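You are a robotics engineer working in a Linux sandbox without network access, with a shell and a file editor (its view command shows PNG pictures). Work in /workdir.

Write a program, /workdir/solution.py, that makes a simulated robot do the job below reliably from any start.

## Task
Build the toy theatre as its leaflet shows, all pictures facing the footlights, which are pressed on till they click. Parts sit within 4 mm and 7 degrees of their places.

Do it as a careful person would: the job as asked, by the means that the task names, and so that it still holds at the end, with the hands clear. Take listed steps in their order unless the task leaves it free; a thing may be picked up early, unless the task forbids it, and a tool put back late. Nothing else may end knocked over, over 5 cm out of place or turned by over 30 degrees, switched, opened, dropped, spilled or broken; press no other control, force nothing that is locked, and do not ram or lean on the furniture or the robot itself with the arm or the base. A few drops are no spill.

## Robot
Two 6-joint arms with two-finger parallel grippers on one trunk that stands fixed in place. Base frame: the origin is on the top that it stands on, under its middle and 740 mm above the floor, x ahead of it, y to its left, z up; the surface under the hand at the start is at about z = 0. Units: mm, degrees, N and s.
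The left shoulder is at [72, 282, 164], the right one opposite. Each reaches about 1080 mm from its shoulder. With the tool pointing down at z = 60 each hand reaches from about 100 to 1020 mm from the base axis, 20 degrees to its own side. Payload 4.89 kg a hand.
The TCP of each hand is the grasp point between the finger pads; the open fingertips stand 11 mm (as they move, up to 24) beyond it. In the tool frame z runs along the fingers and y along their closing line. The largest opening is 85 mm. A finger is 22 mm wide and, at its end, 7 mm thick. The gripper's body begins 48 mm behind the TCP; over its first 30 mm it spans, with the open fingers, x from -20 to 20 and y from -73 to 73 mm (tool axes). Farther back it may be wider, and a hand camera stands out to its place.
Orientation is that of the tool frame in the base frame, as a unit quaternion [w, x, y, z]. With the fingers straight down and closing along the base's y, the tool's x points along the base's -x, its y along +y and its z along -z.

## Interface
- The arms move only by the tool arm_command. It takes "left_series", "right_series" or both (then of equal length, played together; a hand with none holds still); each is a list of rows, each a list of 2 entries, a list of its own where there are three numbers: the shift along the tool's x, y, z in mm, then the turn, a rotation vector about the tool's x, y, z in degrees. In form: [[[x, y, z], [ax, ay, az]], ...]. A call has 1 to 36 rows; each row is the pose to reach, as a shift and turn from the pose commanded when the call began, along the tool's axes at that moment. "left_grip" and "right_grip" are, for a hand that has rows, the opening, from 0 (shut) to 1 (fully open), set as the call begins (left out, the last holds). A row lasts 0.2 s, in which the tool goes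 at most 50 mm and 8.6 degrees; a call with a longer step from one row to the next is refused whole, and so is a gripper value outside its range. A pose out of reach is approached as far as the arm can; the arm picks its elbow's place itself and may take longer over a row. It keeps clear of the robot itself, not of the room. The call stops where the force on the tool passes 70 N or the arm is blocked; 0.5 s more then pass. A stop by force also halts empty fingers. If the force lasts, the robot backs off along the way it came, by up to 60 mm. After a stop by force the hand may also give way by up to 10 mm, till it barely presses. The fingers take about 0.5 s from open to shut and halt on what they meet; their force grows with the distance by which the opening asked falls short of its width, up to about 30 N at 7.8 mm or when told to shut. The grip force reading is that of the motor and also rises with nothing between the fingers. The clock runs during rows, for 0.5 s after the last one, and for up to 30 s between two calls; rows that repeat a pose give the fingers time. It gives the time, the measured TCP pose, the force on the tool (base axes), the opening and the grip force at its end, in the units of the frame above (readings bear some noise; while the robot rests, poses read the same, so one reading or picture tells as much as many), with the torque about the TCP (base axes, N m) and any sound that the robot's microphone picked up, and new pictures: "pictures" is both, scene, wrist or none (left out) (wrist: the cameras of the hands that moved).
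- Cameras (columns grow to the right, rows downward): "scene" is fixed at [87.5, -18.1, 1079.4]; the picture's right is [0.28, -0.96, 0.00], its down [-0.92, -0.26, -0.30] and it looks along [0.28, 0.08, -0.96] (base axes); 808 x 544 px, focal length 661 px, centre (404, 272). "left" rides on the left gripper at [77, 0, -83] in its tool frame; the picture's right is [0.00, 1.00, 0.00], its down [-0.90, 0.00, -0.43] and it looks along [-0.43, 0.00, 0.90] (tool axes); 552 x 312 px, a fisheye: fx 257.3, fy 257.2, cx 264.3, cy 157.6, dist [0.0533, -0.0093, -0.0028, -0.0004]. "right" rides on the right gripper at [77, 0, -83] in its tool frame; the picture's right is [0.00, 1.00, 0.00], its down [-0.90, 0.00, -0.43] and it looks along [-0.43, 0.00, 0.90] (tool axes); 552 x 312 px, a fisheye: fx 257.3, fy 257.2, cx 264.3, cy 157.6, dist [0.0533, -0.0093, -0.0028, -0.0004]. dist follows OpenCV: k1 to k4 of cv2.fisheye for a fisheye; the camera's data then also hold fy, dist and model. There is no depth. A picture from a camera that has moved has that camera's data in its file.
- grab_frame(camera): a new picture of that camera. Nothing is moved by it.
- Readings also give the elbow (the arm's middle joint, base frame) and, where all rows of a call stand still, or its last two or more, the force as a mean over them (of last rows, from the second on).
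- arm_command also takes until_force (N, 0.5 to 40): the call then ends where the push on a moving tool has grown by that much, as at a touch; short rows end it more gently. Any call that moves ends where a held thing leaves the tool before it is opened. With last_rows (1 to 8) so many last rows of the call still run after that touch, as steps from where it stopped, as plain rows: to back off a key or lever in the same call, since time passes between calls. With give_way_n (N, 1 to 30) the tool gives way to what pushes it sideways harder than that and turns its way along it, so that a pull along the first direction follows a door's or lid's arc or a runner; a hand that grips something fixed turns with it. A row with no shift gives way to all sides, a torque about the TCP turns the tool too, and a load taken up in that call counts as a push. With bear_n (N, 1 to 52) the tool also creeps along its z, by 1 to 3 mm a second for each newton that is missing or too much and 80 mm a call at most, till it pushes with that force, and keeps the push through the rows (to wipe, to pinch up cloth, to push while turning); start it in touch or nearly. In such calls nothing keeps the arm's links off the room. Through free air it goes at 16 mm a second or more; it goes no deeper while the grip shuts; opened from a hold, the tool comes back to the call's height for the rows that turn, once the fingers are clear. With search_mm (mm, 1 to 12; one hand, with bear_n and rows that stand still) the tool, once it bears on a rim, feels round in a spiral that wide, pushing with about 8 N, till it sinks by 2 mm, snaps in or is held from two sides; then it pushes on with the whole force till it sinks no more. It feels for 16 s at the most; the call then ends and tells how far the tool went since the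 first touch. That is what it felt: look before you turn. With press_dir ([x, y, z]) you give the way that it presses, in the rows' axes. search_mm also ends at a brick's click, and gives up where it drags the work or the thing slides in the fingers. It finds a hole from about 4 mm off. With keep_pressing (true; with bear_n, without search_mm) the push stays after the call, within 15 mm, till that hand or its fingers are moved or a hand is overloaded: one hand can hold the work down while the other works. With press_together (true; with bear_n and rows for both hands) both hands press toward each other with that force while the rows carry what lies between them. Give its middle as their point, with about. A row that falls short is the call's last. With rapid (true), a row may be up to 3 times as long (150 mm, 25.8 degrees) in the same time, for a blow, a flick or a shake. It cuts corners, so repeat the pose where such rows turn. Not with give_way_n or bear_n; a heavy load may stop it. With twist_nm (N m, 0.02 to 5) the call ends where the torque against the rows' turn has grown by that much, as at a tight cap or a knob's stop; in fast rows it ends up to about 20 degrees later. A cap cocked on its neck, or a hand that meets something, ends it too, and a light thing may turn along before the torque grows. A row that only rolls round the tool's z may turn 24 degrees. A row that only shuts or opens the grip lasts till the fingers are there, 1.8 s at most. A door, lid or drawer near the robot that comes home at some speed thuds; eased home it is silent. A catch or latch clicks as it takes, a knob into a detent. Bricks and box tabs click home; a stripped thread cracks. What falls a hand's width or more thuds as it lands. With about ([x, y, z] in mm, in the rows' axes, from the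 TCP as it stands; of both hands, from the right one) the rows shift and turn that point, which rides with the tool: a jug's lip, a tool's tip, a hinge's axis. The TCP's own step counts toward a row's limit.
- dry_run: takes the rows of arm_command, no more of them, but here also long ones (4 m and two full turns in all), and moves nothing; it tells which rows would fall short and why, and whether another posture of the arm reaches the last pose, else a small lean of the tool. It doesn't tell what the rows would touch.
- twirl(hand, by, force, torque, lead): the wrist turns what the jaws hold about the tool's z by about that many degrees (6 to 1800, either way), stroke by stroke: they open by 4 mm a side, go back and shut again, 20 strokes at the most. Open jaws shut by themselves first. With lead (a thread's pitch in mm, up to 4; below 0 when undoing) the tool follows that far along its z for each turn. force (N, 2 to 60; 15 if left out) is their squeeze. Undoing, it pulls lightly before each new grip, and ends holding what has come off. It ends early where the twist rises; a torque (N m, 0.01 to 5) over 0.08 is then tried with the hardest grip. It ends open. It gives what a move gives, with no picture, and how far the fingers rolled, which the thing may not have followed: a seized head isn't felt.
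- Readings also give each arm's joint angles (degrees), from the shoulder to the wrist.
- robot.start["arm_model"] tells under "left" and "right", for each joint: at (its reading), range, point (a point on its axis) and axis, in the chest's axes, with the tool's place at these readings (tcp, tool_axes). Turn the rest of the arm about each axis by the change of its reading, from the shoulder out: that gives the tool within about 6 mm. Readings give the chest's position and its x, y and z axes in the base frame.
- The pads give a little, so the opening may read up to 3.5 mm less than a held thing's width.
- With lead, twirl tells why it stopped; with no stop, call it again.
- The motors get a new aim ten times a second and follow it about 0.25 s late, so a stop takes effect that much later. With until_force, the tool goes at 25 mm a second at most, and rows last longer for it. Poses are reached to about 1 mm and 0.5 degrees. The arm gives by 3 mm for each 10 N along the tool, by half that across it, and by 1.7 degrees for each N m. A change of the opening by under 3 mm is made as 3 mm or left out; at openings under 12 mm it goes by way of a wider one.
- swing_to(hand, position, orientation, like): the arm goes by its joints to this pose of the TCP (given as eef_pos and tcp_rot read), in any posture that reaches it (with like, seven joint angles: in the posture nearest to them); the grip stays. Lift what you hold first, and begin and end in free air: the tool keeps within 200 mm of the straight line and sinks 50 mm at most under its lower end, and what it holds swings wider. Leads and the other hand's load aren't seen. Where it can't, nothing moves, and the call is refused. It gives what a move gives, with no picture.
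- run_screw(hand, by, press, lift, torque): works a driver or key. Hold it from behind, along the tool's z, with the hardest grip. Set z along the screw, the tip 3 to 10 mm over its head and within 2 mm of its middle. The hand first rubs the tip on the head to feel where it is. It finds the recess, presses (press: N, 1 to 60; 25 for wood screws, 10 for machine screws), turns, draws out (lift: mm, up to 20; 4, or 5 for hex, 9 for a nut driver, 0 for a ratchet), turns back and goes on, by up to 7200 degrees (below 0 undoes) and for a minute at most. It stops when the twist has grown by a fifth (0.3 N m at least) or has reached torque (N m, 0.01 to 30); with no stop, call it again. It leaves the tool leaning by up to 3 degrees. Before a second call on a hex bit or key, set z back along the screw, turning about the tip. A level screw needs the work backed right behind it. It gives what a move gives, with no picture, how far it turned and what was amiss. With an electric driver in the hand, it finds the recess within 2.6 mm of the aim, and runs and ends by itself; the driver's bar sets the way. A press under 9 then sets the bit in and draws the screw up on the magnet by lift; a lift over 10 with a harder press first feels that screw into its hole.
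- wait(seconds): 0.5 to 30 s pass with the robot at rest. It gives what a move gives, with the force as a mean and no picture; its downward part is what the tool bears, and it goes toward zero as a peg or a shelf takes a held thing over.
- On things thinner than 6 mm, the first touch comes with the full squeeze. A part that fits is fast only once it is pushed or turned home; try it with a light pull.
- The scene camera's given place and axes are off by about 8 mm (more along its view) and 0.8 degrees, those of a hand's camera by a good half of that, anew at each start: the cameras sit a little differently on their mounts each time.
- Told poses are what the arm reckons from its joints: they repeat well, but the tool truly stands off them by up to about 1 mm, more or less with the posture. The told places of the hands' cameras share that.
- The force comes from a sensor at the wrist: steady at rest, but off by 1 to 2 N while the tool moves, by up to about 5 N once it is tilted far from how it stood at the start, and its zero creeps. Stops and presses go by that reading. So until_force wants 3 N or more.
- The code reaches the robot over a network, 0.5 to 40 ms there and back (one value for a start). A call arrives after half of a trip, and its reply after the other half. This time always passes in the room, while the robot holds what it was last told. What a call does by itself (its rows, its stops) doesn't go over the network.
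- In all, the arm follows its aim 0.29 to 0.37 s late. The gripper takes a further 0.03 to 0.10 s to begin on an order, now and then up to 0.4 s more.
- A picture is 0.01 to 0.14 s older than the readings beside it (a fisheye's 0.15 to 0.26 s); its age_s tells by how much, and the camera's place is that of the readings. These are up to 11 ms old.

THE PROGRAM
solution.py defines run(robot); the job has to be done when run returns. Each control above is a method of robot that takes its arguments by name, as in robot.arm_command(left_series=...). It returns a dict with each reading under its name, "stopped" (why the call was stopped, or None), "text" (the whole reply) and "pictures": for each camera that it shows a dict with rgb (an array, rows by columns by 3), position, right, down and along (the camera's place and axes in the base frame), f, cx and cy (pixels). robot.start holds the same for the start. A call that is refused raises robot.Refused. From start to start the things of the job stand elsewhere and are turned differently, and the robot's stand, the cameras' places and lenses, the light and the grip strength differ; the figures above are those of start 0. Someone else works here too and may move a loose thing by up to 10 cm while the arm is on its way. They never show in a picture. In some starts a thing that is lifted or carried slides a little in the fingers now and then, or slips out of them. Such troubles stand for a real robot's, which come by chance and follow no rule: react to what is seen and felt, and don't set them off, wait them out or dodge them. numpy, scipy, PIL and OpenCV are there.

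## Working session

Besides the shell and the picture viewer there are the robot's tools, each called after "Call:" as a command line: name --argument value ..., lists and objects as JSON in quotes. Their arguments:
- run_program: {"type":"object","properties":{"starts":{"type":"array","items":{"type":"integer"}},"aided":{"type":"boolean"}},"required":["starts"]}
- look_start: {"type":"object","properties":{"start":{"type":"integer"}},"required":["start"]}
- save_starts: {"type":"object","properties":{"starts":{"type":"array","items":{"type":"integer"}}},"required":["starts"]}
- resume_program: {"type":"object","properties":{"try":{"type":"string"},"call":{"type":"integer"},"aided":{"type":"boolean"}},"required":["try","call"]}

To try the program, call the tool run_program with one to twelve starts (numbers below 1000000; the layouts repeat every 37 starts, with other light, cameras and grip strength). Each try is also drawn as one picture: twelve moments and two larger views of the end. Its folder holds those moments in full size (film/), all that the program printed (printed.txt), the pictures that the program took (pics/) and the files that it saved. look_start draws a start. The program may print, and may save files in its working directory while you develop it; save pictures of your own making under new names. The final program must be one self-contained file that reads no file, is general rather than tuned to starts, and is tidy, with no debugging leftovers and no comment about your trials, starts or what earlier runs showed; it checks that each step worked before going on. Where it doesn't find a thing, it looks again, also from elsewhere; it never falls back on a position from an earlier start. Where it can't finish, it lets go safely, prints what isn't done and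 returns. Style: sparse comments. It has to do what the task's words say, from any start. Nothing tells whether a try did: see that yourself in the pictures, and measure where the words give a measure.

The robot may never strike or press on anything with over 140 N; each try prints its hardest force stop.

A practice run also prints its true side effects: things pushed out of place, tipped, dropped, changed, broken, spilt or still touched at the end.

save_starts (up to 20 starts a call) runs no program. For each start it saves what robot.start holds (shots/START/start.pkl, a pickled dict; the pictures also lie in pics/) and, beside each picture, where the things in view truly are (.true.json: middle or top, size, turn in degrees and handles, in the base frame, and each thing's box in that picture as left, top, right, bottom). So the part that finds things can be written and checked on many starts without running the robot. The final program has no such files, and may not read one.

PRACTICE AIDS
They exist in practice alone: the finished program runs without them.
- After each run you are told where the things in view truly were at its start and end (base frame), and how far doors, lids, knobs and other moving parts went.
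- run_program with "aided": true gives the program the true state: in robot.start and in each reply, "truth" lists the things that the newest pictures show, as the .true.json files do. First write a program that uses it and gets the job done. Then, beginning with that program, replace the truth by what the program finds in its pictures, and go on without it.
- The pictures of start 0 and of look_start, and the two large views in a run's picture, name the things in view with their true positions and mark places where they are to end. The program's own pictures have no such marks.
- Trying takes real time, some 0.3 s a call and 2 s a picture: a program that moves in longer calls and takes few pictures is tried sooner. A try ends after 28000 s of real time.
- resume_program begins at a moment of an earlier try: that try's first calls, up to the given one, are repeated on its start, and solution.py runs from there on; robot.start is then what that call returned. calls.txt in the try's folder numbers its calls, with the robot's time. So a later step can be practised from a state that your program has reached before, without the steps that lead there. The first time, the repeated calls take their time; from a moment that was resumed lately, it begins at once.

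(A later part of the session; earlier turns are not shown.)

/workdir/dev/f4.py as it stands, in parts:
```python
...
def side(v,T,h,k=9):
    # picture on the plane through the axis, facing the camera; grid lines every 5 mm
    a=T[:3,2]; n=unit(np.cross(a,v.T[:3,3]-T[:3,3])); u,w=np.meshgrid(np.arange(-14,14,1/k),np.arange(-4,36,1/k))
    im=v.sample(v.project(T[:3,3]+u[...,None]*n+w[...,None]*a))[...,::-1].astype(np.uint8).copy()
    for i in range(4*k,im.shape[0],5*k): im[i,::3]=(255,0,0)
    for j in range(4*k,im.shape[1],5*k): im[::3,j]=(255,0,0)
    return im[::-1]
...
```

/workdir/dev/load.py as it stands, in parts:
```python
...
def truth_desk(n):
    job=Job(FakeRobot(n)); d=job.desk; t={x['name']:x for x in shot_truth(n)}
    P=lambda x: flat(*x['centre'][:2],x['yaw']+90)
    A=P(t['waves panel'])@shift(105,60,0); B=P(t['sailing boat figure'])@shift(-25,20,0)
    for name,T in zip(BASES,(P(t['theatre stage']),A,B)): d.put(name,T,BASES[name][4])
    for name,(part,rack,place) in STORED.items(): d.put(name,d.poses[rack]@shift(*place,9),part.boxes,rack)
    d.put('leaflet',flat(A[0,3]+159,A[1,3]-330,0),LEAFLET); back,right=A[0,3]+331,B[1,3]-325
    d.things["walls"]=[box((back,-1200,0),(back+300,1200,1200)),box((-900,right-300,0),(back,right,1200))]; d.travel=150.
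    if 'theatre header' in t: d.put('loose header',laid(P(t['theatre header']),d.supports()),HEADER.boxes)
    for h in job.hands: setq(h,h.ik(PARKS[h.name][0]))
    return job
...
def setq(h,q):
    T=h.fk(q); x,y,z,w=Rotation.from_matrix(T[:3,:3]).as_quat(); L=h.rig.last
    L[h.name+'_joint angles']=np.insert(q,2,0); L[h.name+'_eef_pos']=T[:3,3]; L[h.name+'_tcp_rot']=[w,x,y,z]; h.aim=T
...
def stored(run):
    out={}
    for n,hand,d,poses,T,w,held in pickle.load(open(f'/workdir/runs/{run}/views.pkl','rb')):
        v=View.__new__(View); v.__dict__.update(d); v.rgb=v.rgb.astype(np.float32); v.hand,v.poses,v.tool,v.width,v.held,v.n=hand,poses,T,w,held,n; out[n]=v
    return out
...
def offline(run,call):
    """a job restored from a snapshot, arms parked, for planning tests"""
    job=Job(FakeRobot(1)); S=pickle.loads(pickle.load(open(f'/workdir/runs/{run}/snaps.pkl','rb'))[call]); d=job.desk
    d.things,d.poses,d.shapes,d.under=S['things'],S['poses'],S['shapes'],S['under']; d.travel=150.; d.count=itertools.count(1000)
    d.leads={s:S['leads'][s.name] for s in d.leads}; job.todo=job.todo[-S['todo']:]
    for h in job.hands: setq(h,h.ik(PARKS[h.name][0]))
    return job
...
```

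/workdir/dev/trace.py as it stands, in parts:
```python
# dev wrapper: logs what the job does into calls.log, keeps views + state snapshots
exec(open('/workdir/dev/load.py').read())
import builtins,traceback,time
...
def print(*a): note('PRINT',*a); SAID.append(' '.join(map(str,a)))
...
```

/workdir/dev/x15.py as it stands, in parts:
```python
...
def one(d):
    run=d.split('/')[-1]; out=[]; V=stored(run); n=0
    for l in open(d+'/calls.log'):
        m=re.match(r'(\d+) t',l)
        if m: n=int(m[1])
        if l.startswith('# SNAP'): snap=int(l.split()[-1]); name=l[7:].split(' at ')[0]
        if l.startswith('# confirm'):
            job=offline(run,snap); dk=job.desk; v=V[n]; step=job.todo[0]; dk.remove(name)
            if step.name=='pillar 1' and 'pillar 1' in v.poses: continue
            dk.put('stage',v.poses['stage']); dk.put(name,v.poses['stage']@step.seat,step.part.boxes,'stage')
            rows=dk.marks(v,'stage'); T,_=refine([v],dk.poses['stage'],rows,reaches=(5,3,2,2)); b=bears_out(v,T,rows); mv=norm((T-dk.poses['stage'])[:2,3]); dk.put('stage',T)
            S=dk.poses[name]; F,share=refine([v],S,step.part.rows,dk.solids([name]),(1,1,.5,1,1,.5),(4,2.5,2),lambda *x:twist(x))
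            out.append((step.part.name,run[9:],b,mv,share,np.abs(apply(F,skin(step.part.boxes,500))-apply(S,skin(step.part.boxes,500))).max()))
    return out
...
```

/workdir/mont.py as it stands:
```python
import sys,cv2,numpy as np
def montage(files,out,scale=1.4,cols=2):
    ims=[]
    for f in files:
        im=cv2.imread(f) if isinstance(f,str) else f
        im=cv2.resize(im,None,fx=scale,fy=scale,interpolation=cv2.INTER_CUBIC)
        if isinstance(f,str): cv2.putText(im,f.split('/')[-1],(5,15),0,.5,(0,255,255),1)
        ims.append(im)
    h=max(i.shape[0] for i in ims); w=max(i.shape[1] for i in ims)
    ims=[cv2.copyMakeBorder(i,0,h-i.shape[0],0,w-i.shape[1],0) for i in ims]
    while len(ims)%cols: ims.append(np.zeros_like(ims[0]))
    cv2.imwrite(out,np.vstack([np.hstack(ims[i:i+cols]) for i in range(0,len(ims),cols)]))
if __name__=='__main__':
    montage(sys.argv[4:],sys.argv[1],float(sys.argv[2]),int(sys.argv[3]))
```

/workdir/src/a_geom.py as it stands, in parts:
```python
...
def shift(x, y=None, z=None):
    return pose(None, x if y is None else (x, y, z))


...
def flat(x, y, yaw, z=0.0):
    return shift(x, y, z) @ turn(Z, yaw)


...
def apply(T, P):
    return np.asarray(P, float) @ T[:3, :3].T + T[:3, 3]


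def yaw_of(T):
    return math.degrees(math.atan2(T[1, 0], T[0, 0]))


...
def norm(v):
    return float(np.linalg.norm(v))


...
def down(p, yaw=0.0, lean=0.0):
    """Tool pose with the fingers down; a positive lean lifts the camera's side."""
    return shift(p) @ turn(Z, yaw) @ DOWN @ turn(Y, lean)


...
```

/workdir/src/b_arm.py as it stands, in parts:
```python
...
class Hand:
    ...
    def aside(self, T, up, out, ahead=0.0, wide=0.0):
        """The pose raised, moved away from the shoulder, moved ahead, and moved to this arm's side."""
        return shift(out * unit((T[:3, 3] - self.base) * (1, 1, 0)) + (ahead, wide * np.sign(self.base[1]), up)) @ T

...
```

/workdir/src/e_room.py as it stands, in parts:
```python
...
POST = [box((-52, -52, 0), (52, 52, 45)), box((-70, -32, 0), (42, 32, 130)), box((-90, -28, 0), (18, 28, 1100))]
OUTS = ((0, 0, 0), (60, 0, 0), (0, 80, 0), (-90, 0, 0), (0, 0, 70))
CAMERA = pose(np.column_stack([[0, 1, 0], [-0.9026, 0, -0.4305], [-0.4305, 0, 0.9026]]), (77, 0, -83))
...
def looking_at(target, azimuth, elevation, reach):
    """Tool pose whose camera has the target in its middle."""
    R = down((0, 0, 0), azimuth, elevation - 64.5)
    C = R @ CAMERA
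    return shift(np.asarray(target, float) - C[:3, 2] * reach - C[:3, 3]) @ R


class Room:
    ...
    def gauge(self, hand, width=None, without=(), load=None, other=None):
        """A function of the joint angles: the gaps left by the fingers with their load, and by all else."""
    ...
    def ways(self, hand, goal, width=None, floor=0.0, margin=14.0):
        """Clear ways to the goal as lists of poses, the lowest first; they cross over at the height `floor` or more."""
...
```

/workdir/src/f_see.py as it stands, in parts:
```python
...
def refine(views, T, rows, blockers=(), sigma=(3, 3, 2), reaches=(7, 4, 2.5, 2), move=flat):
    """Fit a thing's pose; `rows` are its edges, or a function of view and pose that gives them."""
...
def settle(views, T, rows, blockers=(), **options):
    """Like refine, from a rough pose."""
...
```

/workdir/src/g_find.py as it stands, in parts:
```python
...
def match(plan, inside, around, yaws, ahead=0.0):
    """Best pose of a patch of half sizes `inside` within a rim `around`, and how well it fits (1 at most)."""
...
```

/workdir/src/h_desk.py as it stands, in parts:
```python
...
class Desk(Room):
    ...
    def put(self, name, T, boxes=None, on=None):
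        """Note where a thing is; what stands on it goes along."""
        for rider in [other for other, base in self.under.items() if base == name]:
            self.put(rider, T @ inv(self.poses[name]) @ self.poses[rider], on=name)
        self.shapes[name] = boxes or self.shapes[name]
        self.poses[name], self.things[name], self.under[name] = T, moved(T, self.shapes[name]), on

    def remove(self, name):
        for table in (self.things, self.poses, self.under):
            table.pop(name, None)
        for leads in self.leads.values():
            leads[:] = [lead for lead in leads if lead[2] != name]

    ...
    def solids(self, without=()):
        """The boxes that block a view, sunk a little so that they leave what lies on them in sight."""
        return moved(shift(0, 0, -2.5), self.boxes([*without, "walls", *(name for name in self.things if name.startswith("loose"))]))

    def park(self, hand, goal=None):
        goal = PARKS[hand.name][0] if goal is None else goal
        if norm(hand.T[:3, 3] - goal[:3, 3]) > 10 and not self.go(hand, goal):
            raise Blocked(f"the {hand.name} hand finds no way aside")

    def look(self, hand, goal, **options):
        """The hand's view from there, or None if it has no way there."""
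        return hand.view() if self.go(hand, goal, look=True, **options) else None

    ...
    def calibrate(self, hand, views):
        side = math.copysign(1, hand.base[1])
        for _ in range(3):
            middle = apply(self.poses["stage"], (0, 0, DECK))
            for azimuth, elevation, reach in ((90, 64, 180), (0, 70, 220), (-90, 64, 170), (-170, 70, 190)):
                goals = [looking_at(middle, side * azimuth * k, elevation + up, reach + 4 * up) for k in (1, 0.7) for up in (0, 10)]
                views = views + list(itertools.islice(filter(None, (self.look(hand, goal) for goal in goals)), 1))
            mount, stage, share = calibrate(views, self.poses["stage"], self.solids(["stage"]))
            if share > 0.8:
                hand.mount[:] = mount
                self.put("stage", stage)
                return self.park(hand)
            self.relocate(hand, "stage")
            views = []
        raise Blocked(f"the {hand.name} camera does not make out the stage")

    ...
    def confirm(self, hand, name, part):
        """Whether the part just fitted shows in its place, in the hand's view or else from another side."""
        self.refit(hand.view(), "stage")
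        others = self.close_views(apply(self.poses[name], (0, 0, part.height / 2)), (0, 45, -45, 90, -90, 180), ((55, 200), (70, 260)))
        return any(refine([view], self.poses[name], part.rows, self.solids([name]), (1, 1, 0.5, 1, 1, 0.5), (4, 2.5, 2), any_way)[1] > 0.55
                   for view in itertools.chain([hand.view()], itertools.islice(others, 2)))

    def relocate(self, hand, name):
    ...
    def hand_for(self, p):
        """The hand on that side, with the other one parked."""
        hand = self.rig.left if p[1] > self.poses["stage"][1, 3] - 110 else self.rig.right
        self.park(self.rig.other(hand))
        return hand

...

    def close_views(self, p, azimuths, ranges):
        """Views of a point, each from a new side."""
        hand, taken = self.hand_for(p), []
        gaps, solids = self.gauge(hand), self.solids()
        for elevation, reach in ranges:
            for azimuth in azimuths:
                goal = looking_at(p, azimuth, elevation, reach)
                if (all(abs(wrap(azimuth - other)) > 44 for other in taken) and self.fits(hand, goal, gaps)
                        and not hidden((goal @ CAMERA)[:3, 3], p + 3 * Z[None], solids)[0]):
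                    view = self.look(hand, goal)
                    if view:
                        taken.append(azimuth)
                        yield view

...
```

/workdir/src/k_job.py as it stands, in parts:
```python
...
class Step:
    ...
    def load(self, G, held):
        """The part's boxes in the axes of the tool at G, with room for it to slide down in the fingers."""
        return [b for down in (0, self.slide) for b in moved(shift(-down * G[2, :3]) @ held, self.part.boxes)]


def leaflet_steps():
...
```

```bash
cd /workdir && cat > dev/t1.py <<'E'
exec(open('/workdir/dev/load.py').read())
job=offline('019_start4',264); d=job.desk; h=job.rig.right; step=job.todo[0]
V=stored('019_start4'); v=V[276]
for n in [n for n in d.things if n.startswith('loose header')]: d.remove(n)
G=down((675.2,-207.8,38.5),84.5,0)
print(v.held.round(2))
T0=flat(680.3,-203.3,-7.7)@shift(0,0,-.4)
G=V[267].tool.copy(); G[2,3]=91.9
setq(h,h.ik(G)); h.rig.last['right_width']=4.0; h.held=v.held; h.load=step.load(G,h.held)
g=d.gauge(h)
print(d.things['walls'][0][0][:3,3],d.poses['leaflet'][:3,3])
for z in range(0,200,20):
    T=shift(0,0,z)@G; q=h.ik(T); print(z,np.round(g(q),1),[ (n,np.round(d.gauge(h,without=[n])(q),1).tolist()) for n in d.things if norm(np.subtract(d.gauge(h,without=[n])(q),g(q)))>.5])
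for o in OUTS:
    print(o,[np.round(g(h.ik(h.aside(G,130*k,*np.multiply(o,k)))),0).tolist() for k in (0,.25,.5,.75,1)])
E
python dev/t1.py
```

```text
[[-0.    0.98  0.21 -3.61]
 [ 1.    0.    0.    0.  ]
 [-0.    0.21 -0.98 39.94]
 [ 0.    0.    0.    1.  ]]
[875.   0. 600.] [553. 105.   0.]
0 [11.8  4.2] [('leaflet', [16.3, 4.2]), ('walls', [11.8, 20.2])]
20 [11.8  4.2] [('leaflet', [16.3, 4.2]), ('walls', [11.8, 22.0])]
40 [11.8  4.2] [('leaflet', [16.3, 4.2]), ('walls', [11.8, 26.1])]
60 [12.   4.2] [('leaflet', [16.3, 4.2]), ('walls', [12.0, 34.5])]
80 [16.3  4.2] [('walls', [19.0, 44.5])]
100 [13.4  4.2] [('leaflet', [16.3, 4.2]), ('walls', [13.4, 57.8])]
120 [2.1 4.2] [('leaflet', [16.3, 4.2]), ('walls', [2.1, 74.5])]
140 [-1.3  4.2] [('leaflet', [16.3, 4.2]), ('walls', [-1.3, 92.6])]
160 [-1.4  4.2] [('leaflet', [16.3, 4.2]), ('walls', [-1.4, 102.8])]
180 [-1.5  4.2] [('leaflet', [16.3, 4.2]), ('walls', [-1.5, 109.4])]
(0, 0, 0) [[12.0, 4.0], [12.0, 4.0], [13.0, 4.0], [15.0, 4.0], [-1.0, 4.0]]
(60, 0, 0) [[12.0, 4.0], [2.0, -10.0], [-12.0, -24.0], [-26.0, -38.0], [-40.0, -52.0]]
(0, 80, 0) [[12.0, 4.0], [-4.0, -16.0], [-24.0, -36.0], [-44.0, -56.0], [-64.0, -76.0]]
(-90, 0, 0) [[12.0, 4.0], [19.0, 25.0], [2.0, 47.0], [11.0, 48.0], [36.0, 42.0]]
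(0, 0, 70) [[12.0, 4.0], [16.0, 4.0], [16.0, 4.0], [16.0, 4.0], [16.0, 4.0]]
```

```bash
cd /workdir && cat > dev/t2.py <<'E'
exec(open('/workdir/dev/load.py').read())
import re,collections
S=collections.defaultdict(list); N=collections.defaultdict(list)
steps={s.name:s for s in leaflet_steps()}; names=list(steps)
for d in sorted(glob.glob('/workdir/runs/019_start*')):
    L=open(d+'/calls.log').read().split('\n'); run=d.split('/')[-1]; V=stored(run); n=0
    snaps=pickle.load(open(d+'/snaps.pkl','rb')) if glob.glob(d+'/snaps.pkl') else {}
    for i,l in enumerate(L):
        m=re.match(r'(\d+) t',l)
        if m: n=int(m[1])
        m=re.match(r'# confirm \w+ (.*) => (\w+)',l)
        if m:
            name=m[1]; sh=[float(x.split()[-1][:-1]) for x in L[i-3:i] if x.startswith('# refine')]
            S[name]+=sh
            if n in snaps and n in V and names.index(name)<len(names)-1:
                job=offline(run,n); k=job.desk; nx=job.todo[0]; T=k.poses['stage']@nx.seat
                N[nx.name].append(refine([V[n]],T,nx.part.rows,k.solids([nx.name]),(1,1,.5,1,1,.5),(4,2.5,2),any_way)[1])
for k in names: print(f'{k:12}',np.round(S[k],2),'| absent',np.round(N[k],2))
E
python dev/t2.py
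```

```text
footlight 1  [1.   1.   1.   1.   1.   0.85 1.  ] | absent []
footlight 2  [1. 1. 1. 1. 1. 1. 1.] | absent [0.   0.17 0.   0.12 0.   0.17 0.  ]
waves        [1. 1. 1. 1. 1. 1. 1.] | absent [0.92 0.89 0.86 0.92 0.9  0.84 0.91]
whale        [1.   0.94 1.   0.86 0.65 0.94 0.96] | absent [0.21 0.24 0.   0.23 0.27 0.   0.21]
boat         [1.   1.   1.   1.   1.   0.84 1.  ] | absent [0.88 0.62 0.45 0.82 0.64 0.22 0.86]
houses       [1.   0.87 0.95 0.82 0.9  0.66 0.93] | absent [0.35 0.34 0.31 0.37 0.36 0.32 0.42]
lighthouse   [1.   1.   0.93 1.   1.   1.   0.98] | absent [0. 0. 0. 0. 0. 0. 0.]
hills        [1.   0.8  1.   0.98 0.87 0.68 0.99] | absent [0.38 0.46 0.4  0.41 0.34 0.37 0.34]
clock tower  [1.   1.   1.   0.97 0.98 0.67 0.68] | absent [0.25 0.28 0.35 0.32 0.38 0.45 0.3 ]
fir tree     [1.   0.5  0.71 1.   0.36 1.   0.63] | absent [0.19 0.18 0.   0.12 0.1  0.11 0.14]
sky          [0.66 0.88 0.99 0.81 0.57] | absent [0.37 0.29 0.42 0.34 0.35]
pillar 1     [0.96 0.99 0.98 0.99 0.97] | absent []
pillar 2     [0.97 0.98 0.99 0.97 0.93] | absent [0. 0. 0. 0. 0.]
header       [0.99 0.99 0.98 1.   0.98] | absent [0.74 0.63 0.66 0.75 0.68]
finial 1     [1.   1.   1.   0.96 1.  ] | absent [0.22 0.   0.18 0.12 0.  ]
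finial 2     [1.   0.98 1.   0.98] | absent [0. 0. 0. 0. 0.]
```

```bash
cd /workdir && python - <<'E'
import re
p='src/h_desk.py'; s=open(p).read()
s=s.replace('''        for _ in range(3):
            middle = apply(self.poses["stage"], (0, 0, DECK))
            for azimuth, elevation, reach in ((90, 64, 180), (0, 70, 220), (-90, 64, 170), (-170, 70, 190)):
                goals = [looking_at(middle, side * azimuth * k, elevation + up, reach + 4 * up) for k in (1, 0.7) for up in (0, 10)]
                views = views + list(itertools.islice(filter(None, (self.look(hand, goal) for goal in goals)), 1))
            mount, stage, share = calibrate(views, self.poses["stage"], self.solids(["stage"]))
''','''        for _ in range(3):
            middle, close = apply(self.poses["stage"], (0, 0, DECK)), []
            for azimuth, elevation, reach in ((90, 64, 180), (0, 70, 220), (-90, 64, 170), (-170, 70, 190)):
                goals = [looking_at(middle, side * azimuth * k, elevation + up, reach + 4 * up) for k in (1, 0.7) for up in (0, 10)]
                close += itertools.islice(filter(None, (self.look(hand, goal) for goal in goals)), 1)
            mount, stage, share = calibrate(views + close, self.poses["stage"], self.solids(["stage"]))
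''')
open(p,'w').write(s)
E
cat > dev/t3.py <<'E'
exec(open('/workdir/dev/load.py').read())
V=stored('019_start3'); print(list(V))
for ns in ((19,20,21,22),(26,27,28,29)):
    vs=[V[n] for n in ns]; m=np.zeros(6)
    for v in vs: v.mount=m
    T0=flat(287.9,48,-4.7)
    for v in vs:
        T,s=settle([v],T0,STAGE_ROWS); print(T[:2,3].round(1),round(yaw_of(T),1),round(s,2))
    for d in ((0,0),(8,0),(-8,0),(0,8),(0,-8),(6,6)):
        x,T,s=calibrate(vs,shift(*d,0)@T0,[]); print(d,x.round(1),T[:2,3].round(1),round(s,2))
E
python dev/t3.py
```

```text
[3, 4, 6, 7, 8, 9, 10, 12, 13, 14, 15, 18, 19, 20, 21, 22, 25, 26, 27, 28, 29, 32]
[287.4  66.4] -4.2 0.45
[287.   50.2] -4.4 0.59
[301.   43.5] -5.3 0.41
[301.9  43.8] -4.4 0.34
(0, 0) [-0.7 -2.6 -5.4  0.  -0.3  0.8] [284.6  46.2] 0.52
(8, 0) [ 7.3  6.8 -1.  -0.2  0.1 -0.2] [295.6  55.6] 0.97
(-8, 0) [-1.3 -2.5 -5.4  0.1 -0.1  0.4] [284.6  46.2] 0.51
(0, 8) [-2.2 -2.6 -5.4  0.   0.2  0.1] [286.2  64.1] 0.49
(0, -8) [-0.8 -2.6 -5.4  0.  -0.3  0.7] [284.6  46.1] 0.51
(6, 6) [ 7.3  6.8 -1.  -0.2  0.1 -0.2] [295.6  55.6] 0.97
[287.6  66.7] -4.3 0.43
[287.5  50.1] -4.5 0.61
[301.   43.6] -5.4 0.39
[301.8  45.4] -4.2 0.36
(0, 0) [-1.2 -2.5 -5.4  0.2 -0.2  0.7] [284.6  46. ] 0.51
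(8, 0) [ 7.9  6.7 -1.  -0.1 -0.1 -0. ] [295.6  55.5] 0.97
(-8, 0) [-2.4 -2.1 -5.5  0.3  0.1  0. ] [284.4  45.8] 0.49
(0, 8) [-2.4 -2.8 -5.3  0.1  0.2  0.4] [286.2  63.9] 0.49
(0, -8) [-1.2 -2.4 -5.5  0.2 -0.2  0.6] [284.6  45.9] 0.5
(6, 6) [ 7.9  6.7 -1.  -0.1 -0.1 -0.1] [295.6  55.5] 0.97
```

```bash
cd /workdir && python - <<'E'
p='src/h_desk.py'; s=open(p).read()
s=s.replace('''            mount, stage, share = calibrate(views + close, self.poses["stage"], self.solids(["stage"]))
            if share > 0.8:
                hand.mount[:] = mount
                self.put("stage", stage)
                return self.park(hand)
''','''            for x, y in itertools.product((0, 8, -8), repeat=2):
                mount, stage, share = calibrate(views + close, shift(x, y, 0) @ self.poses["stage"], self.solids(["stage"]))
                if share > 0.8:
                    hand.mount[:] = mount
                    self.put("stage", stage)
                    return self.park(hand)
''')
s=s.replace('''        others = self.close_views(apply(self.poses[name], (0, 0, part.height / 2)), (0, 45, -45, 90, -90, 180), ((55, 200), (70, 260)))
        return any(refine([view], self.poses[name], part.rows, self.solids([name]), (1, 1, 0.5, 1, 1, 0.5), (4, 2.5, 2), any_way)[1] > 0.55
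                   for view in itertools.chain([hand.view()], itertools.islice(others, 2)))
''','''        T, solids = self.poses[name], self.solids([name])
        others = self.close_views(apply(T, (0, 0, 0.8 * part.height)), (0, 45, -45, 90, -90, 180), ((55, 200), (70, 260)), [name])
        return any(refine([view], T, part.rows, solids, (1, 1, 0.5, 1, 1, 0.5), (4, 2.5, 2), any_way)[1] > (0.4 if name in FLATS else 0.6)
                   for view in itertools.chain([hand.view()], itertools.islice(others, 3)))
''')
s=s.replace('''    def close_views(self, p, azimuths, ranges):
        """Views of a point, each from a new side."""
        hand, taken = self.hand_for(p), []
        gaps, solids = self.gauge(hand), self.solids()
''','''    def close_views(self, p, azimuths, ranges, without=()):
        """Views of a point, each from a new side."""
        hand, taken = self.hand_for(p), []
        gaps, solids = self.gauge(hand), self.solids(without)
''')
open(p,'w').write(s)
p='src/e_room.py'; s=open(p).read()
s=s.replace("(-90, 0, 0), (0, 0, 70))","(-90, 0, 0), (0, 0, 70), (-70, 0, 70))")
open(p,'w').write(s)
E
cat >> dev/t1.py <<'E'
import time
goal=shift(40,0,3)@d.poses['stage']@step.seat@shift(0,0,53)@inv(h.held)
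for m in (14,8):
    t=time.time(); w=next(d.ways(h,goal,None,goal[2,3],m),None); print(m,w and len(w),time.time()-t)
E
python dev/t1.py | tail -4
```

```text
(0, 0, 70) [[12.0, 4.0], [16.0, 4.0], [16.0, 4.0], [16.0, 4.0], [16.0, 4.0]]
(-70, 0, 70) [[12.0, 4.0], [33.0, 21.0], [34.0, 29.0], [57.0, 10.0], [82.0, -8.0]]
14 None 1.4495289325714111
8 None 1.6797072887420654
```

```bash
cd /workdir && sed -i 's/(-70, 0, 70))/(-60, 0, 35))/' src/e_room.py && python dev/t1.py | tail -3; sed -n 1,60p dev/plan.py
```

```text
(-60, 0, 35) [[12.0, 4.0], [25.0, 18.0], [18.0, 33.0], [28.0, 33.0], [45.0, 22.0]]
14 16 0.5905554294586182
8 16 0.7370169162750244
exec(open('/workdir/dev/load.py').read())
import time,multiprocessing as mp
def play(self,poses,grip=None,**k):
    q=self.ik(poses[-1])
    if q is None: raise Blocked('IK')
    setq(self,q)
    if grip is not None: self.rig.last[self.name+'_width']=grip
Hand.play=play; Hand.view=lambda s:1; Desk.refit=lambda *a:1; Room.allowed=lambda *a:True
def take(self,hand,step,name,G,held,widths):
    hand.play([G],grip=sum(widths)/2); hand.held=held; hand.load=step.load(G,held); self.desk.remove(name); hand.line(shift(0,0,step.lift)@hand.aim)
Job.take=take
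def one(n):
    t0=time.time(); job=truth_desk(n); d=job.desk; out=[]; L,R=job.hands
    steps=list(job.todo)
    def do(relay): steps.insert(k,relay); out.append('relay')
    job.do=do; k=-1
    while k<len(steps)-1:
        k+=1; step=steps[k]
        if step is job.todo[11] and 'relay' not in out: job.hand_over(step,job.todo[12].seat); step=steps[k]
        try:
            if step.part in KNOBS:
                ok=[]
                for h in (R,L):
                    d.park(job.rig.other(h)); setq(h,h.ik(PARKS[h.name][0])); h.rig.last[h.name+'_width']=16
                    for yaw in (-90,90,0,180) if h is L else (90,-90,0,180):
                        h.held=inv(down((0,0,25.7),yaw)); h.load=moved(h.held,step.part.boxes); at=lambda z: step.seat@shift(0,0,z)@inv(h.held)
                        if d.fits(h,d.poses['stage']@at(0),d.gauge(h,26,load=[]),.5,4) and d.approach(h,'stage',at(step.depth+step.slide+5),at(0)): ok.append(f'{h.name[0]}{yaw}'); break
                    h.load=[]; setq(h,h.ik(PARKS[h.name][0]))
                if ok!=['r90','l-90']: out.append(step.name+':'+','.join(ok))
            else:
                if step.part is HEADER:
                    if 'loose header' not in d.poses: out.append('nohdr'); continue
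                    T=d.poses['loose header']
                    for flip in (180,0):
                        d.put('loose header',T@turn(Z,flip),HEADER.boxes); d.find=lambda *a:(d.poses['loose header'],'loose header',True)
                        globals()['refine']=lambda v,T,*a,**k:(T,1)
                        for h in job.hands: h.load=[]; setq(h,h.ik(PARKS[h.name][0]))
                        try: job.fetch_header(step)
                        except Blocked as e: out.append(f'hdr{flip} {e}'); continue
                        h=L if L.load else R; at=lambda z: step.seat@shift(0,0,z)@inv(h.held)
                        out+=[f'hdr{flip}:{h.name[0]}/{angle(h.T[:3,2],-Z):.0f}']*(angle(h.T[:3,2],-Z)>7)
                        if not d.approach(h,'stage',at(step.depth+step.slide+5),at(0)): out.append(f'hdr{flip} noway')
                else:
                    job.fetch_standing(step); h=L if L.load else R; at=lambda z: step.seat@shift(0,0,z)@inv(h.held)
                    lean=angle(h.T[:3,2],-Z); yaw=round(wrap(yaw_of(inv(h.held))+180)); own=STORED[step.name][1]=='panels'
                    if lean>1 or (h is L)!=own or yaw!=(-90 if own else 90): out.append(f'{step.name}:{h.name[0]}{yaw}/{lean:.0f}')
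                    if not d.approach(h,'stage',at(step.depth+step.slide+5),at(0)): out.append(step.name+' NOWAY')
                h.play([d.poses['stage']@step.seat@shift(0,0,step.part.height+45-inv(h.held)[2,3])@inv(h.held)],grip=step.opening); h.load=[]
        except Blocked as e: out.append(f'{step.name}: {e}')
        for h in job.hands: h.load=[]
        d.remove('loose header') if step.part is HEADER else 0
        d.put(step.name,d.poses['stage']@step.seat,step.part.boxes,'stage')
    return f'{n} ({time.time()-t0:.0f}s) '+' | '.join(out)
if __name__=='__main__':
    with mp.Pool(2) as p:
        for l in p.imap(one,[int(a) for a in sys.argv[1:]] or range(37)): print(l)
```

Call:
run_program --starts '[3,8,10,11,12,14,16,19,20,22]'

```text
start 3: the program ran to its end; ended at 894 s after 454 calls; force stops 0; side effects: none; picture: runs/020_start3/film.png
truly, at the start (base frame, mm): theatre stage middle [358.0, 44.0, 14.0], turned -94.0 degrees; waves panel middle [291.0, 279.0, 27.0], turned -90.0 degrees; sailing boat figure middle [403.0, -293.0, 44.0], turned -88.0 degrees; whale figure middle [400.0, -194.0, 37.0], turned -88.0 degrees; lighthouse figure middle [472.0, -231.0, 58.0], turned -88.0 degrees; houses panel middle [361.0, 279.0, 41.0], turned -90.0 degrees; fir tree figure middle [474.0, -301.0, 59.0], turned -88.0 degrees; clock tower figure middle [469.0, -161.0, 60.0], turned -88.0 degrees; hills panel middle [431.0, 279.0, 54.0], turned -90.0 degrees; sky panel middle [503.0, 279.0, 68.0], turned -90.0 degrees; pillar middle [406.0, -388.0, 77.0], turned -88.0 degrees; finial middle [203.0, 356.0, 16.0], turned -9.0 degrees; pillar middle [476.0, -386.0, 77.0], turned -88.0 degrees; finial middle [222.0, 475.0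, 16.0], turned 34.0 degrees; theatre header middle [277.0, -220.0, 30.0], turned -33.0 degrees; footlight middle [154.0, 324.0, 9.0], turned 163.0 degrees
truly, at the end (base frame, mm): theatre stage middle [364.0, 46.0, 14.0], turned -94.0 degrees; waves panel middle [313.0, 50.0, 25.0], turned -94.0 degrees; sailing boat figure middle [336.0, 88.0, 42.0], turned -94.0 degrees; whale figure middle [332.0, 22.0, 35.0], turned -94.0 degrees; lighthouse figure middle [352.0, -17.0, 56.0], turned -94.0 degrees; houses panel middle [378.0, 45.0, 39.0], turned -94.0 degrees; fir tree figure middle [405.0, 103.0, 57.0], turned -94.0 degrees; clock tower figure middle [401.0, 48.0, 58.0], turned -94.0 degrees; hills panel middle [424.0, 41.0, 52.0], turned -94.0 degrees; sky panel middle [444.0, 40.0, 66.0], turned -94.0 degrees; pillar middle [294.0, 149.0, 75.0], turned -94.0 degrees; finial middle [294.0, 149.0, 148.0], turned 77.0 degrees; pillar middle [279.0, -46.0, 75.0], turned -94.0 degrees; finial middle [280.0, -46.0, 148.0], turned 92.0 degrees; theatre header middle [286.0, 51.0, 146.0], turned -94.0 degrees; footlight middle [287.0, 92.0, 29.0], turned 114.0 degrees
The theatre is built.

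start 8: the program ran to its end; ended at 863 s after 450 calls; force stops 0; side effects: none; picture: runs/020_start8/film.png
truly, at the start (base frame, mm): theatre stage middle [349.0, 39.0, 14.0], turned -89.0 degrees; waves panel middle [291.0, 279.0, 27.0], turned -90.0 degrees; sailing boat figure middle [412.0, -285.0, 44.0], turned -93.0 degrees; whale figure middle [417.0, -186.0, 37.0], turned -93.0 degrees; lighthouse figure middle [485.0, -229.0, 58.0], turned -93.0 degrees; houses panel middle [361.0, 279.0, 41.0], turned -90.0 degrees; fir tree figure middle [481.0, -299.0, 59.0], turned -93.0 degrees; clock tower figure middle [488.0, -159.0, 60.0], turned -93.0 degrees; hills panel middle [431.0, 279.0, 54.0], turned -90.0 degrees; sky panel middle [503.0, 279.0, 68.0], turned -90.0 degrees; pillar middle [407.0, -380.0, 77.0], turned -93.0 degrees; finial middle [212.0, 255.0, 16.0], turned -42.0 degrees; pillar middle [477.0, -384.0, 77.0], turned -93.0 degrees; finial middle [521.0, 110.0, 16.0], turned -132.0 degrees; theatre header middle [300.0, -240.0, 30.0], turned 136.0 degrees; footlight middle [319.0, 524.0, 8.0], turned 97.0 degrees
truly, at the end (base frame, mm): theatre stage middle [362.0, 43.0, 14.0], turned -89.0 degrees; waves panel middle [310.0, 42.0, 25.0], turned -89.0 degrees; sailing boat figure middle [330.0, 83.0, 42.0], turned -89.0 degrees; whale figure middle [332.0, 16.0, 35.0], turned -89.0 degrees; lighthouse figure middle [354.0, -20.0, 56.0], turned -89.0 degrees; houses panel middle [376.0, 44.0, 39.0], turned -89.0 degrees; fir tree figure middle [398.0, 104.0, 57.0], turned -89.0 degrees; clock tower figure middle [395.0, 49.0, 58.0], turned -89.0 degrees; hills panel middle [422.0, 44.0, 52.0], turned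 -89.0 degrees; sky panel middle [443.0, 44.0, 66.0], turned -90.0 degrees; pillar middle [283.0, 141.0, 75.0], turned -89.0 degrees; finial middle [285.0, -55.0, 148.0], turned 76.0 degrees; pillar middle [285.0, -55.0, 75.0], turned -89.0 degrees; finial middle [284.0, 140.0, 148.0], turned 94.0 degrees; theatre header middle [285.0, 43.0, 146.0], turned -89.0 degrees; footlight middle [282.0, 3.0, 29.0], turned -35.0 degrees
finial 1: the fingers meet something on the way down | The theatre is built.

start 10: the program ran to its end; ended at 530 s after 278 calls; force stops 0; side effects: none; picture: runs/020_start10/film.png
truly, at the start (base frame, mm): theatre stage middle [358.0, 34.0, 14.0], turned -91.0 degrees; waves panel middle [291.0, 279.0, 27.0], turned -90.0 degrees; sailing boat figure middle [394.0, -291.0, 44.0], turned -85.0 degrees; whale figure middle [386.0, -192.0, 37.0], turned -85.0 degrees; lighthouse figure middle [459.0, -225.0, 58.0], turned -85.0 degrees; houses panel middle [361.0, 279.0, 41.0], turned -90.0 degrees; fir tree figure middle [465.0, -295.0, 59.0], turned -85.0 degrees; clock tower figure middle [453.0, -155.0, 60.0], turned -85.0 degrees; hills panel middle [431.0, 279.0, 54.0], turned -90.0 degrees; sky panel middle [503.0, 279.0, 68.0], turned -90.0 degrees; pillar middle [402.0, -386.0, 77.0], turned -85.0 degrees; finial middle [217.0, 362.0, 16.0], turned -65.0 degrees; pillar middle [472.0, -380.0, 77.0], turned -85.0 degrees; finial middle [485.0, 128.0, 16.0], turned 71.0 degrees; theatre header middle [275.0, -386.0, 30.0], turned -135.0 degrees; footlight middle [414.0, 494.0, 18.0], turned -110.0 degrees
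truly, at the end (base frame, mm): theatre stage middle [359.0, 34.0, 14.0], turned -91.0 degrees; waves panel middle [308.0, 35.0, 25.0], turned -91.0 degrees; sailing boat figure middle [329.0, 75.0, 42.0], turned -91.0 degrees; whale figure middle [329.0, 8.0, 35.0], turned -92.0 degrees; lighthouse figure middle [350.0, -30.0, 56.0], turned -91.0 degrees; houses panel middle [373.0, 34.0, 39.0], turned -91.0 degrees; fir tree figure middle [397.0, 92.0, 57.0], turned -91.0 degrees; clock tower figure middle [394.0, 38.0, 58.0], turned -91.0 degrees; hills panel middle [420.0, 32.0, 52.0], turned -91.0 degrees; sky panel middle [503.0, 279.0, 68.0], turned -90.0 degrees; pillar middle [402.0, -386.0, 77.0], turned -85.0 degrees; finial middle [217.0, 362.0, 16.0], turned -65.0 degrees; pillar middle [472.0, -379.0, 77.0], turned -85.0 degrees; finial middle [485.0, 128.0, 16.0], turned 71.0 degrees; theatre header middle [275.0, -386.0, 30.0], turned -135.0 degrees; footlight middle [280.0, 75.0, 29.0], turned 157.0 degrees
 no longer in its rack | sky: it is no longer in its rack | Stopped: it is no longer in its rack. Not done: sky, pillar 1, pillar 2, header, finial 1, finial 2.

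start 11: the program ran to its end; ended at 247 s after 137 calls; force stops 0; side effects: none; picture: runs/020_start11/film.png
truly, at the start (base frame, mm): theatre stage middle [330.0, 35.0, 14.0], turned -89.0 degrees; waves panel middle [291.0, 279.0, 27.0], turned -90.0 degrees; sailing boat figure middle [393.0, -299.0, 44.0], turned -98.0 degrees; whale figure middle [408.0, -201.0, 37.0], turned -98.0 degrees; lighthouse figure middle [471.0, -250.0, 58.0], turned -98.0 degrees; houses panel middle [361.0, 279.0, 41.0], turned -90.0 degrees; fir tree figure middle [461.0, -320.0, 59.0], turned -98.0 degrees; clock tower figure middle [481.0, -181.0, 60.0], turned -98.0 degrees; hills panel middle [431.0, 279.0, 54.0], turned -90.0 degrees; sky panel middle [503.0, 279.0, 68.0], turned -90.0 degrees; pillar middle [379.0, -393.0, 77.0], turned -98.0 degrees; pillar middle [449.0, -404.0, 77.0], turned -98.0 degrees; finial middle [421.0, 485.0, 25.0], turned 55.0 degrees; theatre header middle [249.0, -247.0, 30.0], turned -42.0 degrees; footlight middle [180.0, 406.0, 9.0], turned -106.0 degrees; toy theatre leaflet middle [649.0, 37.0, 133.0], turned -90.0 degrees
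truly, at the end (base frame, mm): theatre stage middle [331.0, 36.0, 14.0], turned -89.0 degrees; waves panel middle [291.0, 279.0, 27.0], turned -90.0 degrees; sailing boat figure middle [393.0, -299.0, 44.0], turned -98.0 degrees; whale figure middle [408.0, -201.0, 37.0], turned -98.0 degrees; lighthouse figure middle [471.0, -250.0, 58.0], turned -98.0 degrees; houses panel middle [361.0, 279.0, 41.0], turned -90.0 degrees; fir tree figure middle [461.0, -320.0, 59.0], turned -98.0 degrees; clock tower figure middle [481.0, -181.0, 60.0], turned -98.0 degrees; hills panel middle [431.0, 279.0, 54.0], turned -90.0 degrees; sky panel middle [503.0, 279.0, 68.0], turned -90.0 degrees; pillar middle [379.0, -393.0, 77.0], turned -98.0 degrees; finial middle [123.0, 176.0, 16.0], turned -89.0 degrees; pillar middle [449.0, -404.0, 77.0], turned -98.0 degrees; finial middle [421.0, 485.0, 25.0], turned 55.0 degrees; theatre header middle [249.0, -247.0, 30.0], turned -42.0 degrees; footlight middle [251.0, 74.0, 29.0], turned -61.0 degrees
t is no longer in its rack. Not done: waves, whale, boat, houses, lighthouse, hills, clock tower, fir tree, sky, pillar 1, pillar 2, header, finial 1, finial 2.

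start 12: the program ran to its end; ended at 235 s after 124 calls; force stops 0; side effects: none; picture: runs/020_start12/film.png
truly, at the start (base frame, mm): theatre stage middle [343.0, 35.0, 14.0], turned -84.0 degrees; waves panel middle [291.0, 279.0, 27.0], turned -90.0 degrees; sailing boat figure middle [414.0, -284.0, 44.0], turned -90.0 degrees; whale figure middle [414.0, -185.0, 37.0], turned -90.0 degrees; lighthouse figure middle [484.0, -225.0, 58.0], turned -90.0 degrees; houses panel middle [361.0, 279.0, 41.0], turned -90.0 degrees; fir tree figure middle [483.0, -295.0, 59.0], turned -90.0 degrees; clock tower figure middle [484.0, -155.0, 60.0], turned -90.0 degrees; hills panel middle [431.0, 279.0, 54.0], turned -90.0 degrees; sky panel middle [503.0, 279.0, 68.0], turned -90.0 degrees; pillar middle [413.0, -379.0, 77.0], turned -90.0 degrees; pillar middle [483.0, -380.0, 77.0], turned -90.0 degrees; finial middle [262.0, 271.0, 25.0], turned 166.0 degrees; theatre header middle [312.0, -381.0, 30.0], turned -117.0 degrees; footlight middle [154.0, 230.0, 9.0], turned -97.0 degrees; footlight middle [208.0, 289.0, 9.0], turned -64.0 degrees
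truly, at the end (base frame, mm): theatre stage middle [343.0, 35.0, 14.0], turned -84.0 degrees; waves panel middle [291.0, 279.0, 27.0], turned -90.0 degrees; sailing boat figure middle [414.0, -284.0, 44.0], turned -90.0 degrees; whale figure middle [414.0, -185.0, 37.0], turned -90.0 degrees; lighthouse figure middle [484.0, -225.0, 58.0], turned -90.0 degrees; houses panel middle [361.0, 279.0, 41.0], turned -90.0 degrees; fir tree figure middle [483.0, -295.0, 59.0], turned -90.0 degrees; clock tower figure middle [484.0, -155.0, 60.0], turned -90.0 degrees; hills panel middle [431.0, 279.0, 54.0], turned -90.0 degrees; sky panel middle [503.0, 279.0, 68.0], turned -90.0 degrees; pillar middle [413.0, -379.0, 77.0], turned -90.0 degrees; finial middle [183.0, 439.0, 16.0], turned 61.0 degrees; pillar middle [483.0, -380.0, 77.0], turned -90.0 degrees; finial middle [262.0, 271.0, 25.0], turned 166.0 degrees; theatre header middle [312.0, -381.0, 30.0], turned -117.0 degrees; footlight middle [267.0, -13.0, 29.0], turned 29.0 degrees
 can take it from its rack. Not done: waves, whale, boat, houses, lighthouse, hills, clock tower, fir tree, sky, pillar 1, pillar 2, header, finial 1, finial 2.

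start 14: the program ran to its end; ended at 1501 s after 709 calls; force stops 0; side effects: none; picture: runs/020_start14/film.png
truly, at the start (base frame, mm): theatre stage middle [321.0, 17.0, 14.0], turned -90.0 degrees; waves panel middle [291.0, 279.0, 27.0], turned -90.0 degrees; sailing boat figure middle [393.0, -300.0, 44.0], turned -92.0 degrees; whale figure middle [396.0, -201.0, 37.0], turned -92.0 degrees; lighthouse figure middle [465.0, -242.0, 58.0], turned -92.0 degrees; houses panel middle [361.0, 279.0, 41.0], turned -90.0 degrees; fir tree figure middle [463.0, -312.0, 59.0], turned -92.0 degrees; clock tower figure middle [467.0, -172.0, 60.0], turned -92.0 degrees; hills panel middle [431.0, 279.0, 54.0], turned -90.0 degrees; sky panel middle [503.0, 279.0, 68.0], turned -90.0 degrees; pillar middle [391.0, -395.0, 77.0], turned -92.0 degrees; finial middle [306.0, 408.0, 25.0], turned 41.0 degrees; pillar middle [461.0, -397.0, 77.0], turned -92.0 degrees; theatre header middle [343.0, -277.0, 30.0], turned -93.0 degrees; footlight middle [201.0, 410.0, 9.0], turned 3.0 degrees; footlight middle [425.0, 492.0, 18.0], turned -45.0 degrees
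truly, at the end (base frame, mm): theatre stage middle [319.0, 16.0, 14.0], turned -89.0 degrees; waves panel middle [267.0, 16.0, 25.0], turned -89.0 degrees; sailing boat figure middle [290.0, 55.0, 42.0], turned -89.0 degrees; whale figure middle [290.0, -10.0, 35.0], turned -89.0 degrees; lighthouse figure middle [312.0, -48.0, 56.0], turned -89.0 degrees; houses panel middle [333.0, 17.0, 39.0], turned -89.0 degrees; fir tree figure middle [353.0, 76.0, 57.0], turned -89.0 degrees; clock tower figure middle [355.0, 22.0, 58.0], turned -90.0 degrees; hills panel middle [379.0, 17.0, 52.0], turned -89.0 degrees; sky panel middle [399.0, 17.0, 66.0], turned -89.0 degrees; pillar middle [240.0, 113.0, 75.0], turned -90.0 degrees; finial middle [240.0, 113.0, 148.0], turned -49.0 degrees; pillar middle [242.0, -82.0, 75.0], turned -89.0 degrees; theatre header middle [241.0, 16.0, 146.0], turned -89.0 degrees; footlight middle [239.0, 55.0, 29.0], turned -86.0 degrees; footlight middle [240.0, -25.0, 29.0], turned -134.0 degrees
tattr(self.robot, name)(**arguments)
  File "<string>", line 28, in call
RuntimeError: dev time cap

start 16: the program ran to its end; ended at 789 s after 410 calls; force stops 0; side effects: none; picture: runs/020_start16/film.png
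truly, at the start (base frame, mm): theatre stage middle [336.0, 34.0, 14.0], turned -90.0 degrees; waves panel middle [291.0, 279.0, 27.0], turned -90.0 degrees; sailing boat figure middle [405.0, -281.0, 44.0], turned -91.0 degrees; whale figure middle [406.0, -181.0, 37.0], turned -91.0 degrees; lighthouse figure middle [476.0, -221.0, 58.0], turned -91.0 degrees; houses panel middle [361.0, 279.0, 41.0], turned -90.0 degrees; fir tree figure middle [475.0, -291.0, 59.0], turned -91.0 degrees; clock tower figure middle [476.0, -151.0, 60.0], turned -91.0 degrees; hills panel middle [431.0, 279.0, 54.0], turned -90.0 degrees; sky panel middle [503.0, 279.0, 68.0], turned -90.0 degrees; pillar middle [404.0, -376.0, 77.0], turned -91.0 degrees; finial middle [184.0, 166.0, 16.0], turned -12.0 degrees; pillar middle [474.0, -376.0, 77.0], turned -91.0 degrees; finial middle [261.0, 246.0, 25.0], turned 103.0 degrees; theatre header middle [305.0, -357.0, 30.0], turned -115.0 degrees; footlight middle [135.0, 295.0, 9.0], turned 2.0 degrees
truly, at the end (base frame, mm): theatre stage middle [336.0, 34.0, 14.0], turned -90.0 degrees; waves panel middle [284.0, 34.0, 25.0], turned -90.0 degrees; sailing boat figure middle [306.0, 74.0, 42.0], turned -90.0 degrees; whale figure middle [306.0, 7.0, 35.0], turned -90.0 degrees; lighthouse figure middle [326.0, -30.0, 56.0], turned -90.0 degrees; houses panel middle [351.0, 34.0, 39.0], turned -90.0 degrees; fir tree figure middle [372.0, 94.0, 57.0], turned -90.0 degrees; clock tower figure middle [372.0, 39.0, 58.0], turned -90.0 degrees; hills panel middle [396.0, 34.0, 52.0], turned -90.0 degrees; sky panel middle [416.0, 34.0, 66.0], turned -90.0 degrees; pillar middle [258.0, 132.0, 75.0], turned -90.0 degrees; finial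 middle [257.0, 132.0, 148.0], turned -105.0 degrees; pillar middle [257.0, -64.0, 75.0], turned -90.0 degrees; finial middle [257.0, -64.0, 148.0], turned 12.0 degrees; theatre header middle [257.0, 34.0, 146.0], turned -90.0 degrees; footlight middle [256.0, 74.0, 29.0], turned 111.0 degrees
The theatre is built.

start 19: the program ran to its end; ended at 262 s after 136 calls; force stops 0; side effects: none; picture: runs/020_start19/film.png
truly, at the start (base frame, mm): theatre stage middle [338.0, 44.0, 14.0], turned -92.0 degrees; waves panel middle [291.0, 279.0, 27.0], turned -90.0 degrees; sailing boat figure middle [392.0, -288.0, 44.0], turned -94.0 degrees; whale figure middle [398.0, -188.0, 37.0], turned -94.0 degrees; lighthouse figure middle [466.0, -232.0, 58.0], turned -94.0 degrees; houses panel middle [361.0, 279.0, 41.0], turned -90.0 degrees; fir tree figure middle [461.0, -302.0, 59.0], turned -94.0 degrees; clock tower figure middle [470.0, -163.0, 60.0], turned -94.0 degrees; hills panel middle [431.0, 279.0, 54.0], turned -90.0 degrees; sky panel middle [503.0, 279.0, 68.0], turned -90.0 degrees; pillar middle [386.0, -383.0, 77.0], turned -94.0 degrees; finial middle [197.0, 200.0, 16.0], turned -170.0 degrees; pillar middle [456.0, -387.0, 77.0], turned -94.0 degrees; finial middle [187.0, 324.0, 16.0], turned -50.0 degrees; theatre header middle [235.0, -306.0, 30.0], turned -36.0 degrees; footlight middle [243.0, 341.0, 8.0], turned -92.0 degrees
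truly, at the end (base frame, mm): theatre stage middle [338.0, 45.0, 14.0], turned -93.0 degrees; waves panel middle [291.0, 279.0, 27.0], turned -90.0 degrees; sailing boat figure middle [392.0, -288.0, 44.0], turned -94.0 degrees; whale figure middle [398.0, -188.0, 37.0], turned -94.0 degrees; lighthouse figure middle [466.0, -232.0, 58.0], turned -94.0 degrees; houses panel middle [361.0, 279.0, 41.0], turned -90.0 degrees; fir tree figure middle [461.0, -302.0, 59.0], turned -94.0 degrees; clock tower figure middle [470.0, -163.0, 60.0], turned -94.0 degrees; hills panel middle [431.0, 279.0, 54.0], turned -90.0 degrees; sky panel middle [503.0, 279.0, 68.0], turned -90.0 degrees; pillar middle [386.0, -383.0, 77.0], turned -94.0 degrees; finial middle [197.0, 200.0, 16.0], turned -170.0 degrees; pillar middle [456.0, -387.0, 77.0], turned -94.0 degrees; finial middle [187.0, 324.0, 16.0], turned -50.0 degrees; theatre header middle [235.0, -306.0, 30.0], turned -36.0 degrees; footlight middle [260.0, 89.0, 29.0], turned -4.0 degrees
t is no longer in its rack. Not done: waves, whale, boat, houses, lighthouse, hills, clock tower, fir tree, sky, pillar 1, pillar 2, header, finial 1, finial 2.

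start 20: the program ran to its end; ended at 517 s after 253 calls; force stops 0; side effects: none; picture: runs/020_start20/film.png
truly, at the start (base frame, mm): theatre stage middle [328.0, 46.0, 14.0], turned -87.0 degrees; waves panel middle [291.0, 279.0, 27.0], turned -90.0 degrees; sailing boat figure middle [396.0, -295.0, 44.0], turned -98.0 degrees; whale figure middle [409.0, -197.0, 37.0], turned -98.0 degrees; lighthouse figure middle [473.0, -245.0, 58.0], turned -98.0 degrees; houses panel middle [361.0, 279.0, 41.0], turned -90.0 degrees; fir tree figure middle [464.0, -315.0, 59.0], turned -98.0 degrees; clock tower figure middle [482.0, -176.0, 60.0], turned -98.0 degrees; hills panel middle [431.0, 279.0, 54.0], turned -90.0 degrees; sky panel middle [503.0, 279.0, 68.0], turned -90.0 degrees; pillar middle [383.0, -390.0, 77.0], turned -98.0 degrees; finial middle [344.0, 492.0, 25.0], turned 177.0 degrees; pillar middle [452.0, -399.0, 77.0], turned -98.0 degrees; finial middle [137.0, 305.0, 16.0], turned -47.0 degrees; theatre header middle [252.0, -346.0, 30.0], turned -125.0 degrees; footlight middle [195.0, 328.0, 9.0], turned 106.0 degrees
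truly, at the end (base frame, mm): theatre stage middle [411.0, 85.0, 18.0], turned -180.0 degrees; waves panel middle [392.0, 150.0, 29.0], turned -152.0 degrees; sailing boat figure middle [330.0, 80.0, 59.0], turned 90.0 degrees; whale figure middle [384.0, 113.0, 41.0], turned -180.0 degrees; lighthouse figure middle [473.0, -245.0, 58.0], turned -98.0 degrees; houses panel middle [363.0, 279.0, 41.0], turned -90.0 degrees; fir tree figure middle [464.0, -315.0, 59.0], turned -98.0 degrees; clock tower figure middle [482.0, -176.0, 60.0], turned -98.0 degrees; hills panel middle [432.0, 280.0, 54.0], turned -90.0 degrees; sky panel middle [502.0, 279.0, 68.0], turned -90.0 degrees; pillar middle [383.0, -390.0, 77.0], turned -98.0 degrees; finial middle [338.0, 490.0, 25.0], turned -171.0 degrees; pillar middle [452.0, -399.0, 77.0], turned -98.0 degrees; theatre header middle [252.0, -346.0, 30.0], turned -125.0 degrees; footlight middle [451.0, 165.0, 37.0], turned 108.0 degrees; footlight middle [371.0, 165.0, 37.0], turned -81.0 degrees
Stopped: the stage cannot be found again. Not done: boat, houses, lighthouse, hills, clock tower, fir tree, sky, pillar 1, pillar 2, header, finial 1, finial 2.

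start 22: the program ran to its end; ended at 790 s after 398 calls; force stops 0; side effects: none; picture: runs/020_start22/film.png
truly, at the start (base frame, mm): theatre stage middle [336.0, 34.0, 14.0], turned -90.0 degrees; waves panel middle [291.0, 279.0, 27.0], turned -90.0 degrees; sailing boat figure middle [396.0, -289.0, 44.0], turned -82.0 degrees; whale figure middle [381.0, -190.0, 37.0], turned -82.0 degrees; lighthouse figure middle [456.0, -219.0, 58.0], turned -82.0 degrees; houses panel middle [361.0, 279.0, 41.0], turned -90.0 degrees; fir tree figure middle [466.0, -288.0, 59.0], turned -82.0 degrees; clock tower figure middle [446.0, -150.0, 60.0], turned -82.0 degrees; hills panel middle [431.0, 279.0, 54.0], turned -90.0 degrees; sky panel middle [503.0, 279.0, 68.0], turned -90.0 degrees; pillar middle [409.0, -383.0, 77.0], turned -82.0 degrees; finial middle [529.0, 483.0, 25.0], turned 13.0 degrees; pillar middle [479.0, -372.0, 77.0], turned -82.0 degrees; finial middle [218.0, 389.0, 16.0], turned 146.0 degrees; theatre header middle [328.0, -283.0, 30.0], turned -96.0 degrees; footlight middle [301.0, 482.0, 18.0], turned -142.0 degrees
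truly, at the end (base frame, mm): theatre stage middle [335.0, 33.0, 14.0], turned -90.0 degrees; waves panel middle [283.0, 33.0, 25.0], turned -90.0 degrees; sailing boat figure middle [306.0, 73.0, 42.0], turned -90.0 degrees; whale figure middle [305.0, 7.0, 35.0], turned -90.0 degrees; lighthouse figure middle [327.0, -30.0, 56.0], turned -89.0 degrees; houses panel middle [350.0, 34.0, 39.0], turned -90.0 degrees; fir tree figure middle [371.0, 93.0, 57.0], turned -90.0 degrees; clock tower figure middle [371.0, 39.0, 58.0], turned -89.0 degrees; hills panel middle [395.0, 33.0, 52.0], turned -90.0 degrees; sky panel middle [415.0, 33.0, 66.0], turned -90.0 degrees; pillar middle [257.0, 131.0, 75.0], turned -90.0 degrees; finial middle [257.0, -66.0, 148.0], turned -77.0 degrees; pillar middle [257.0, -65.0, 75.0], turned -90.0 degrees; finial middle [256.0, 131.0, 148.0], turned -94.0 degrees; theatre header middle [257.0, 32.0, 146.0], turned -90.0 degrees; footlight middle [255.0, 73.0, 29.0], turned 127.0 degrees
The theatre is built.
```

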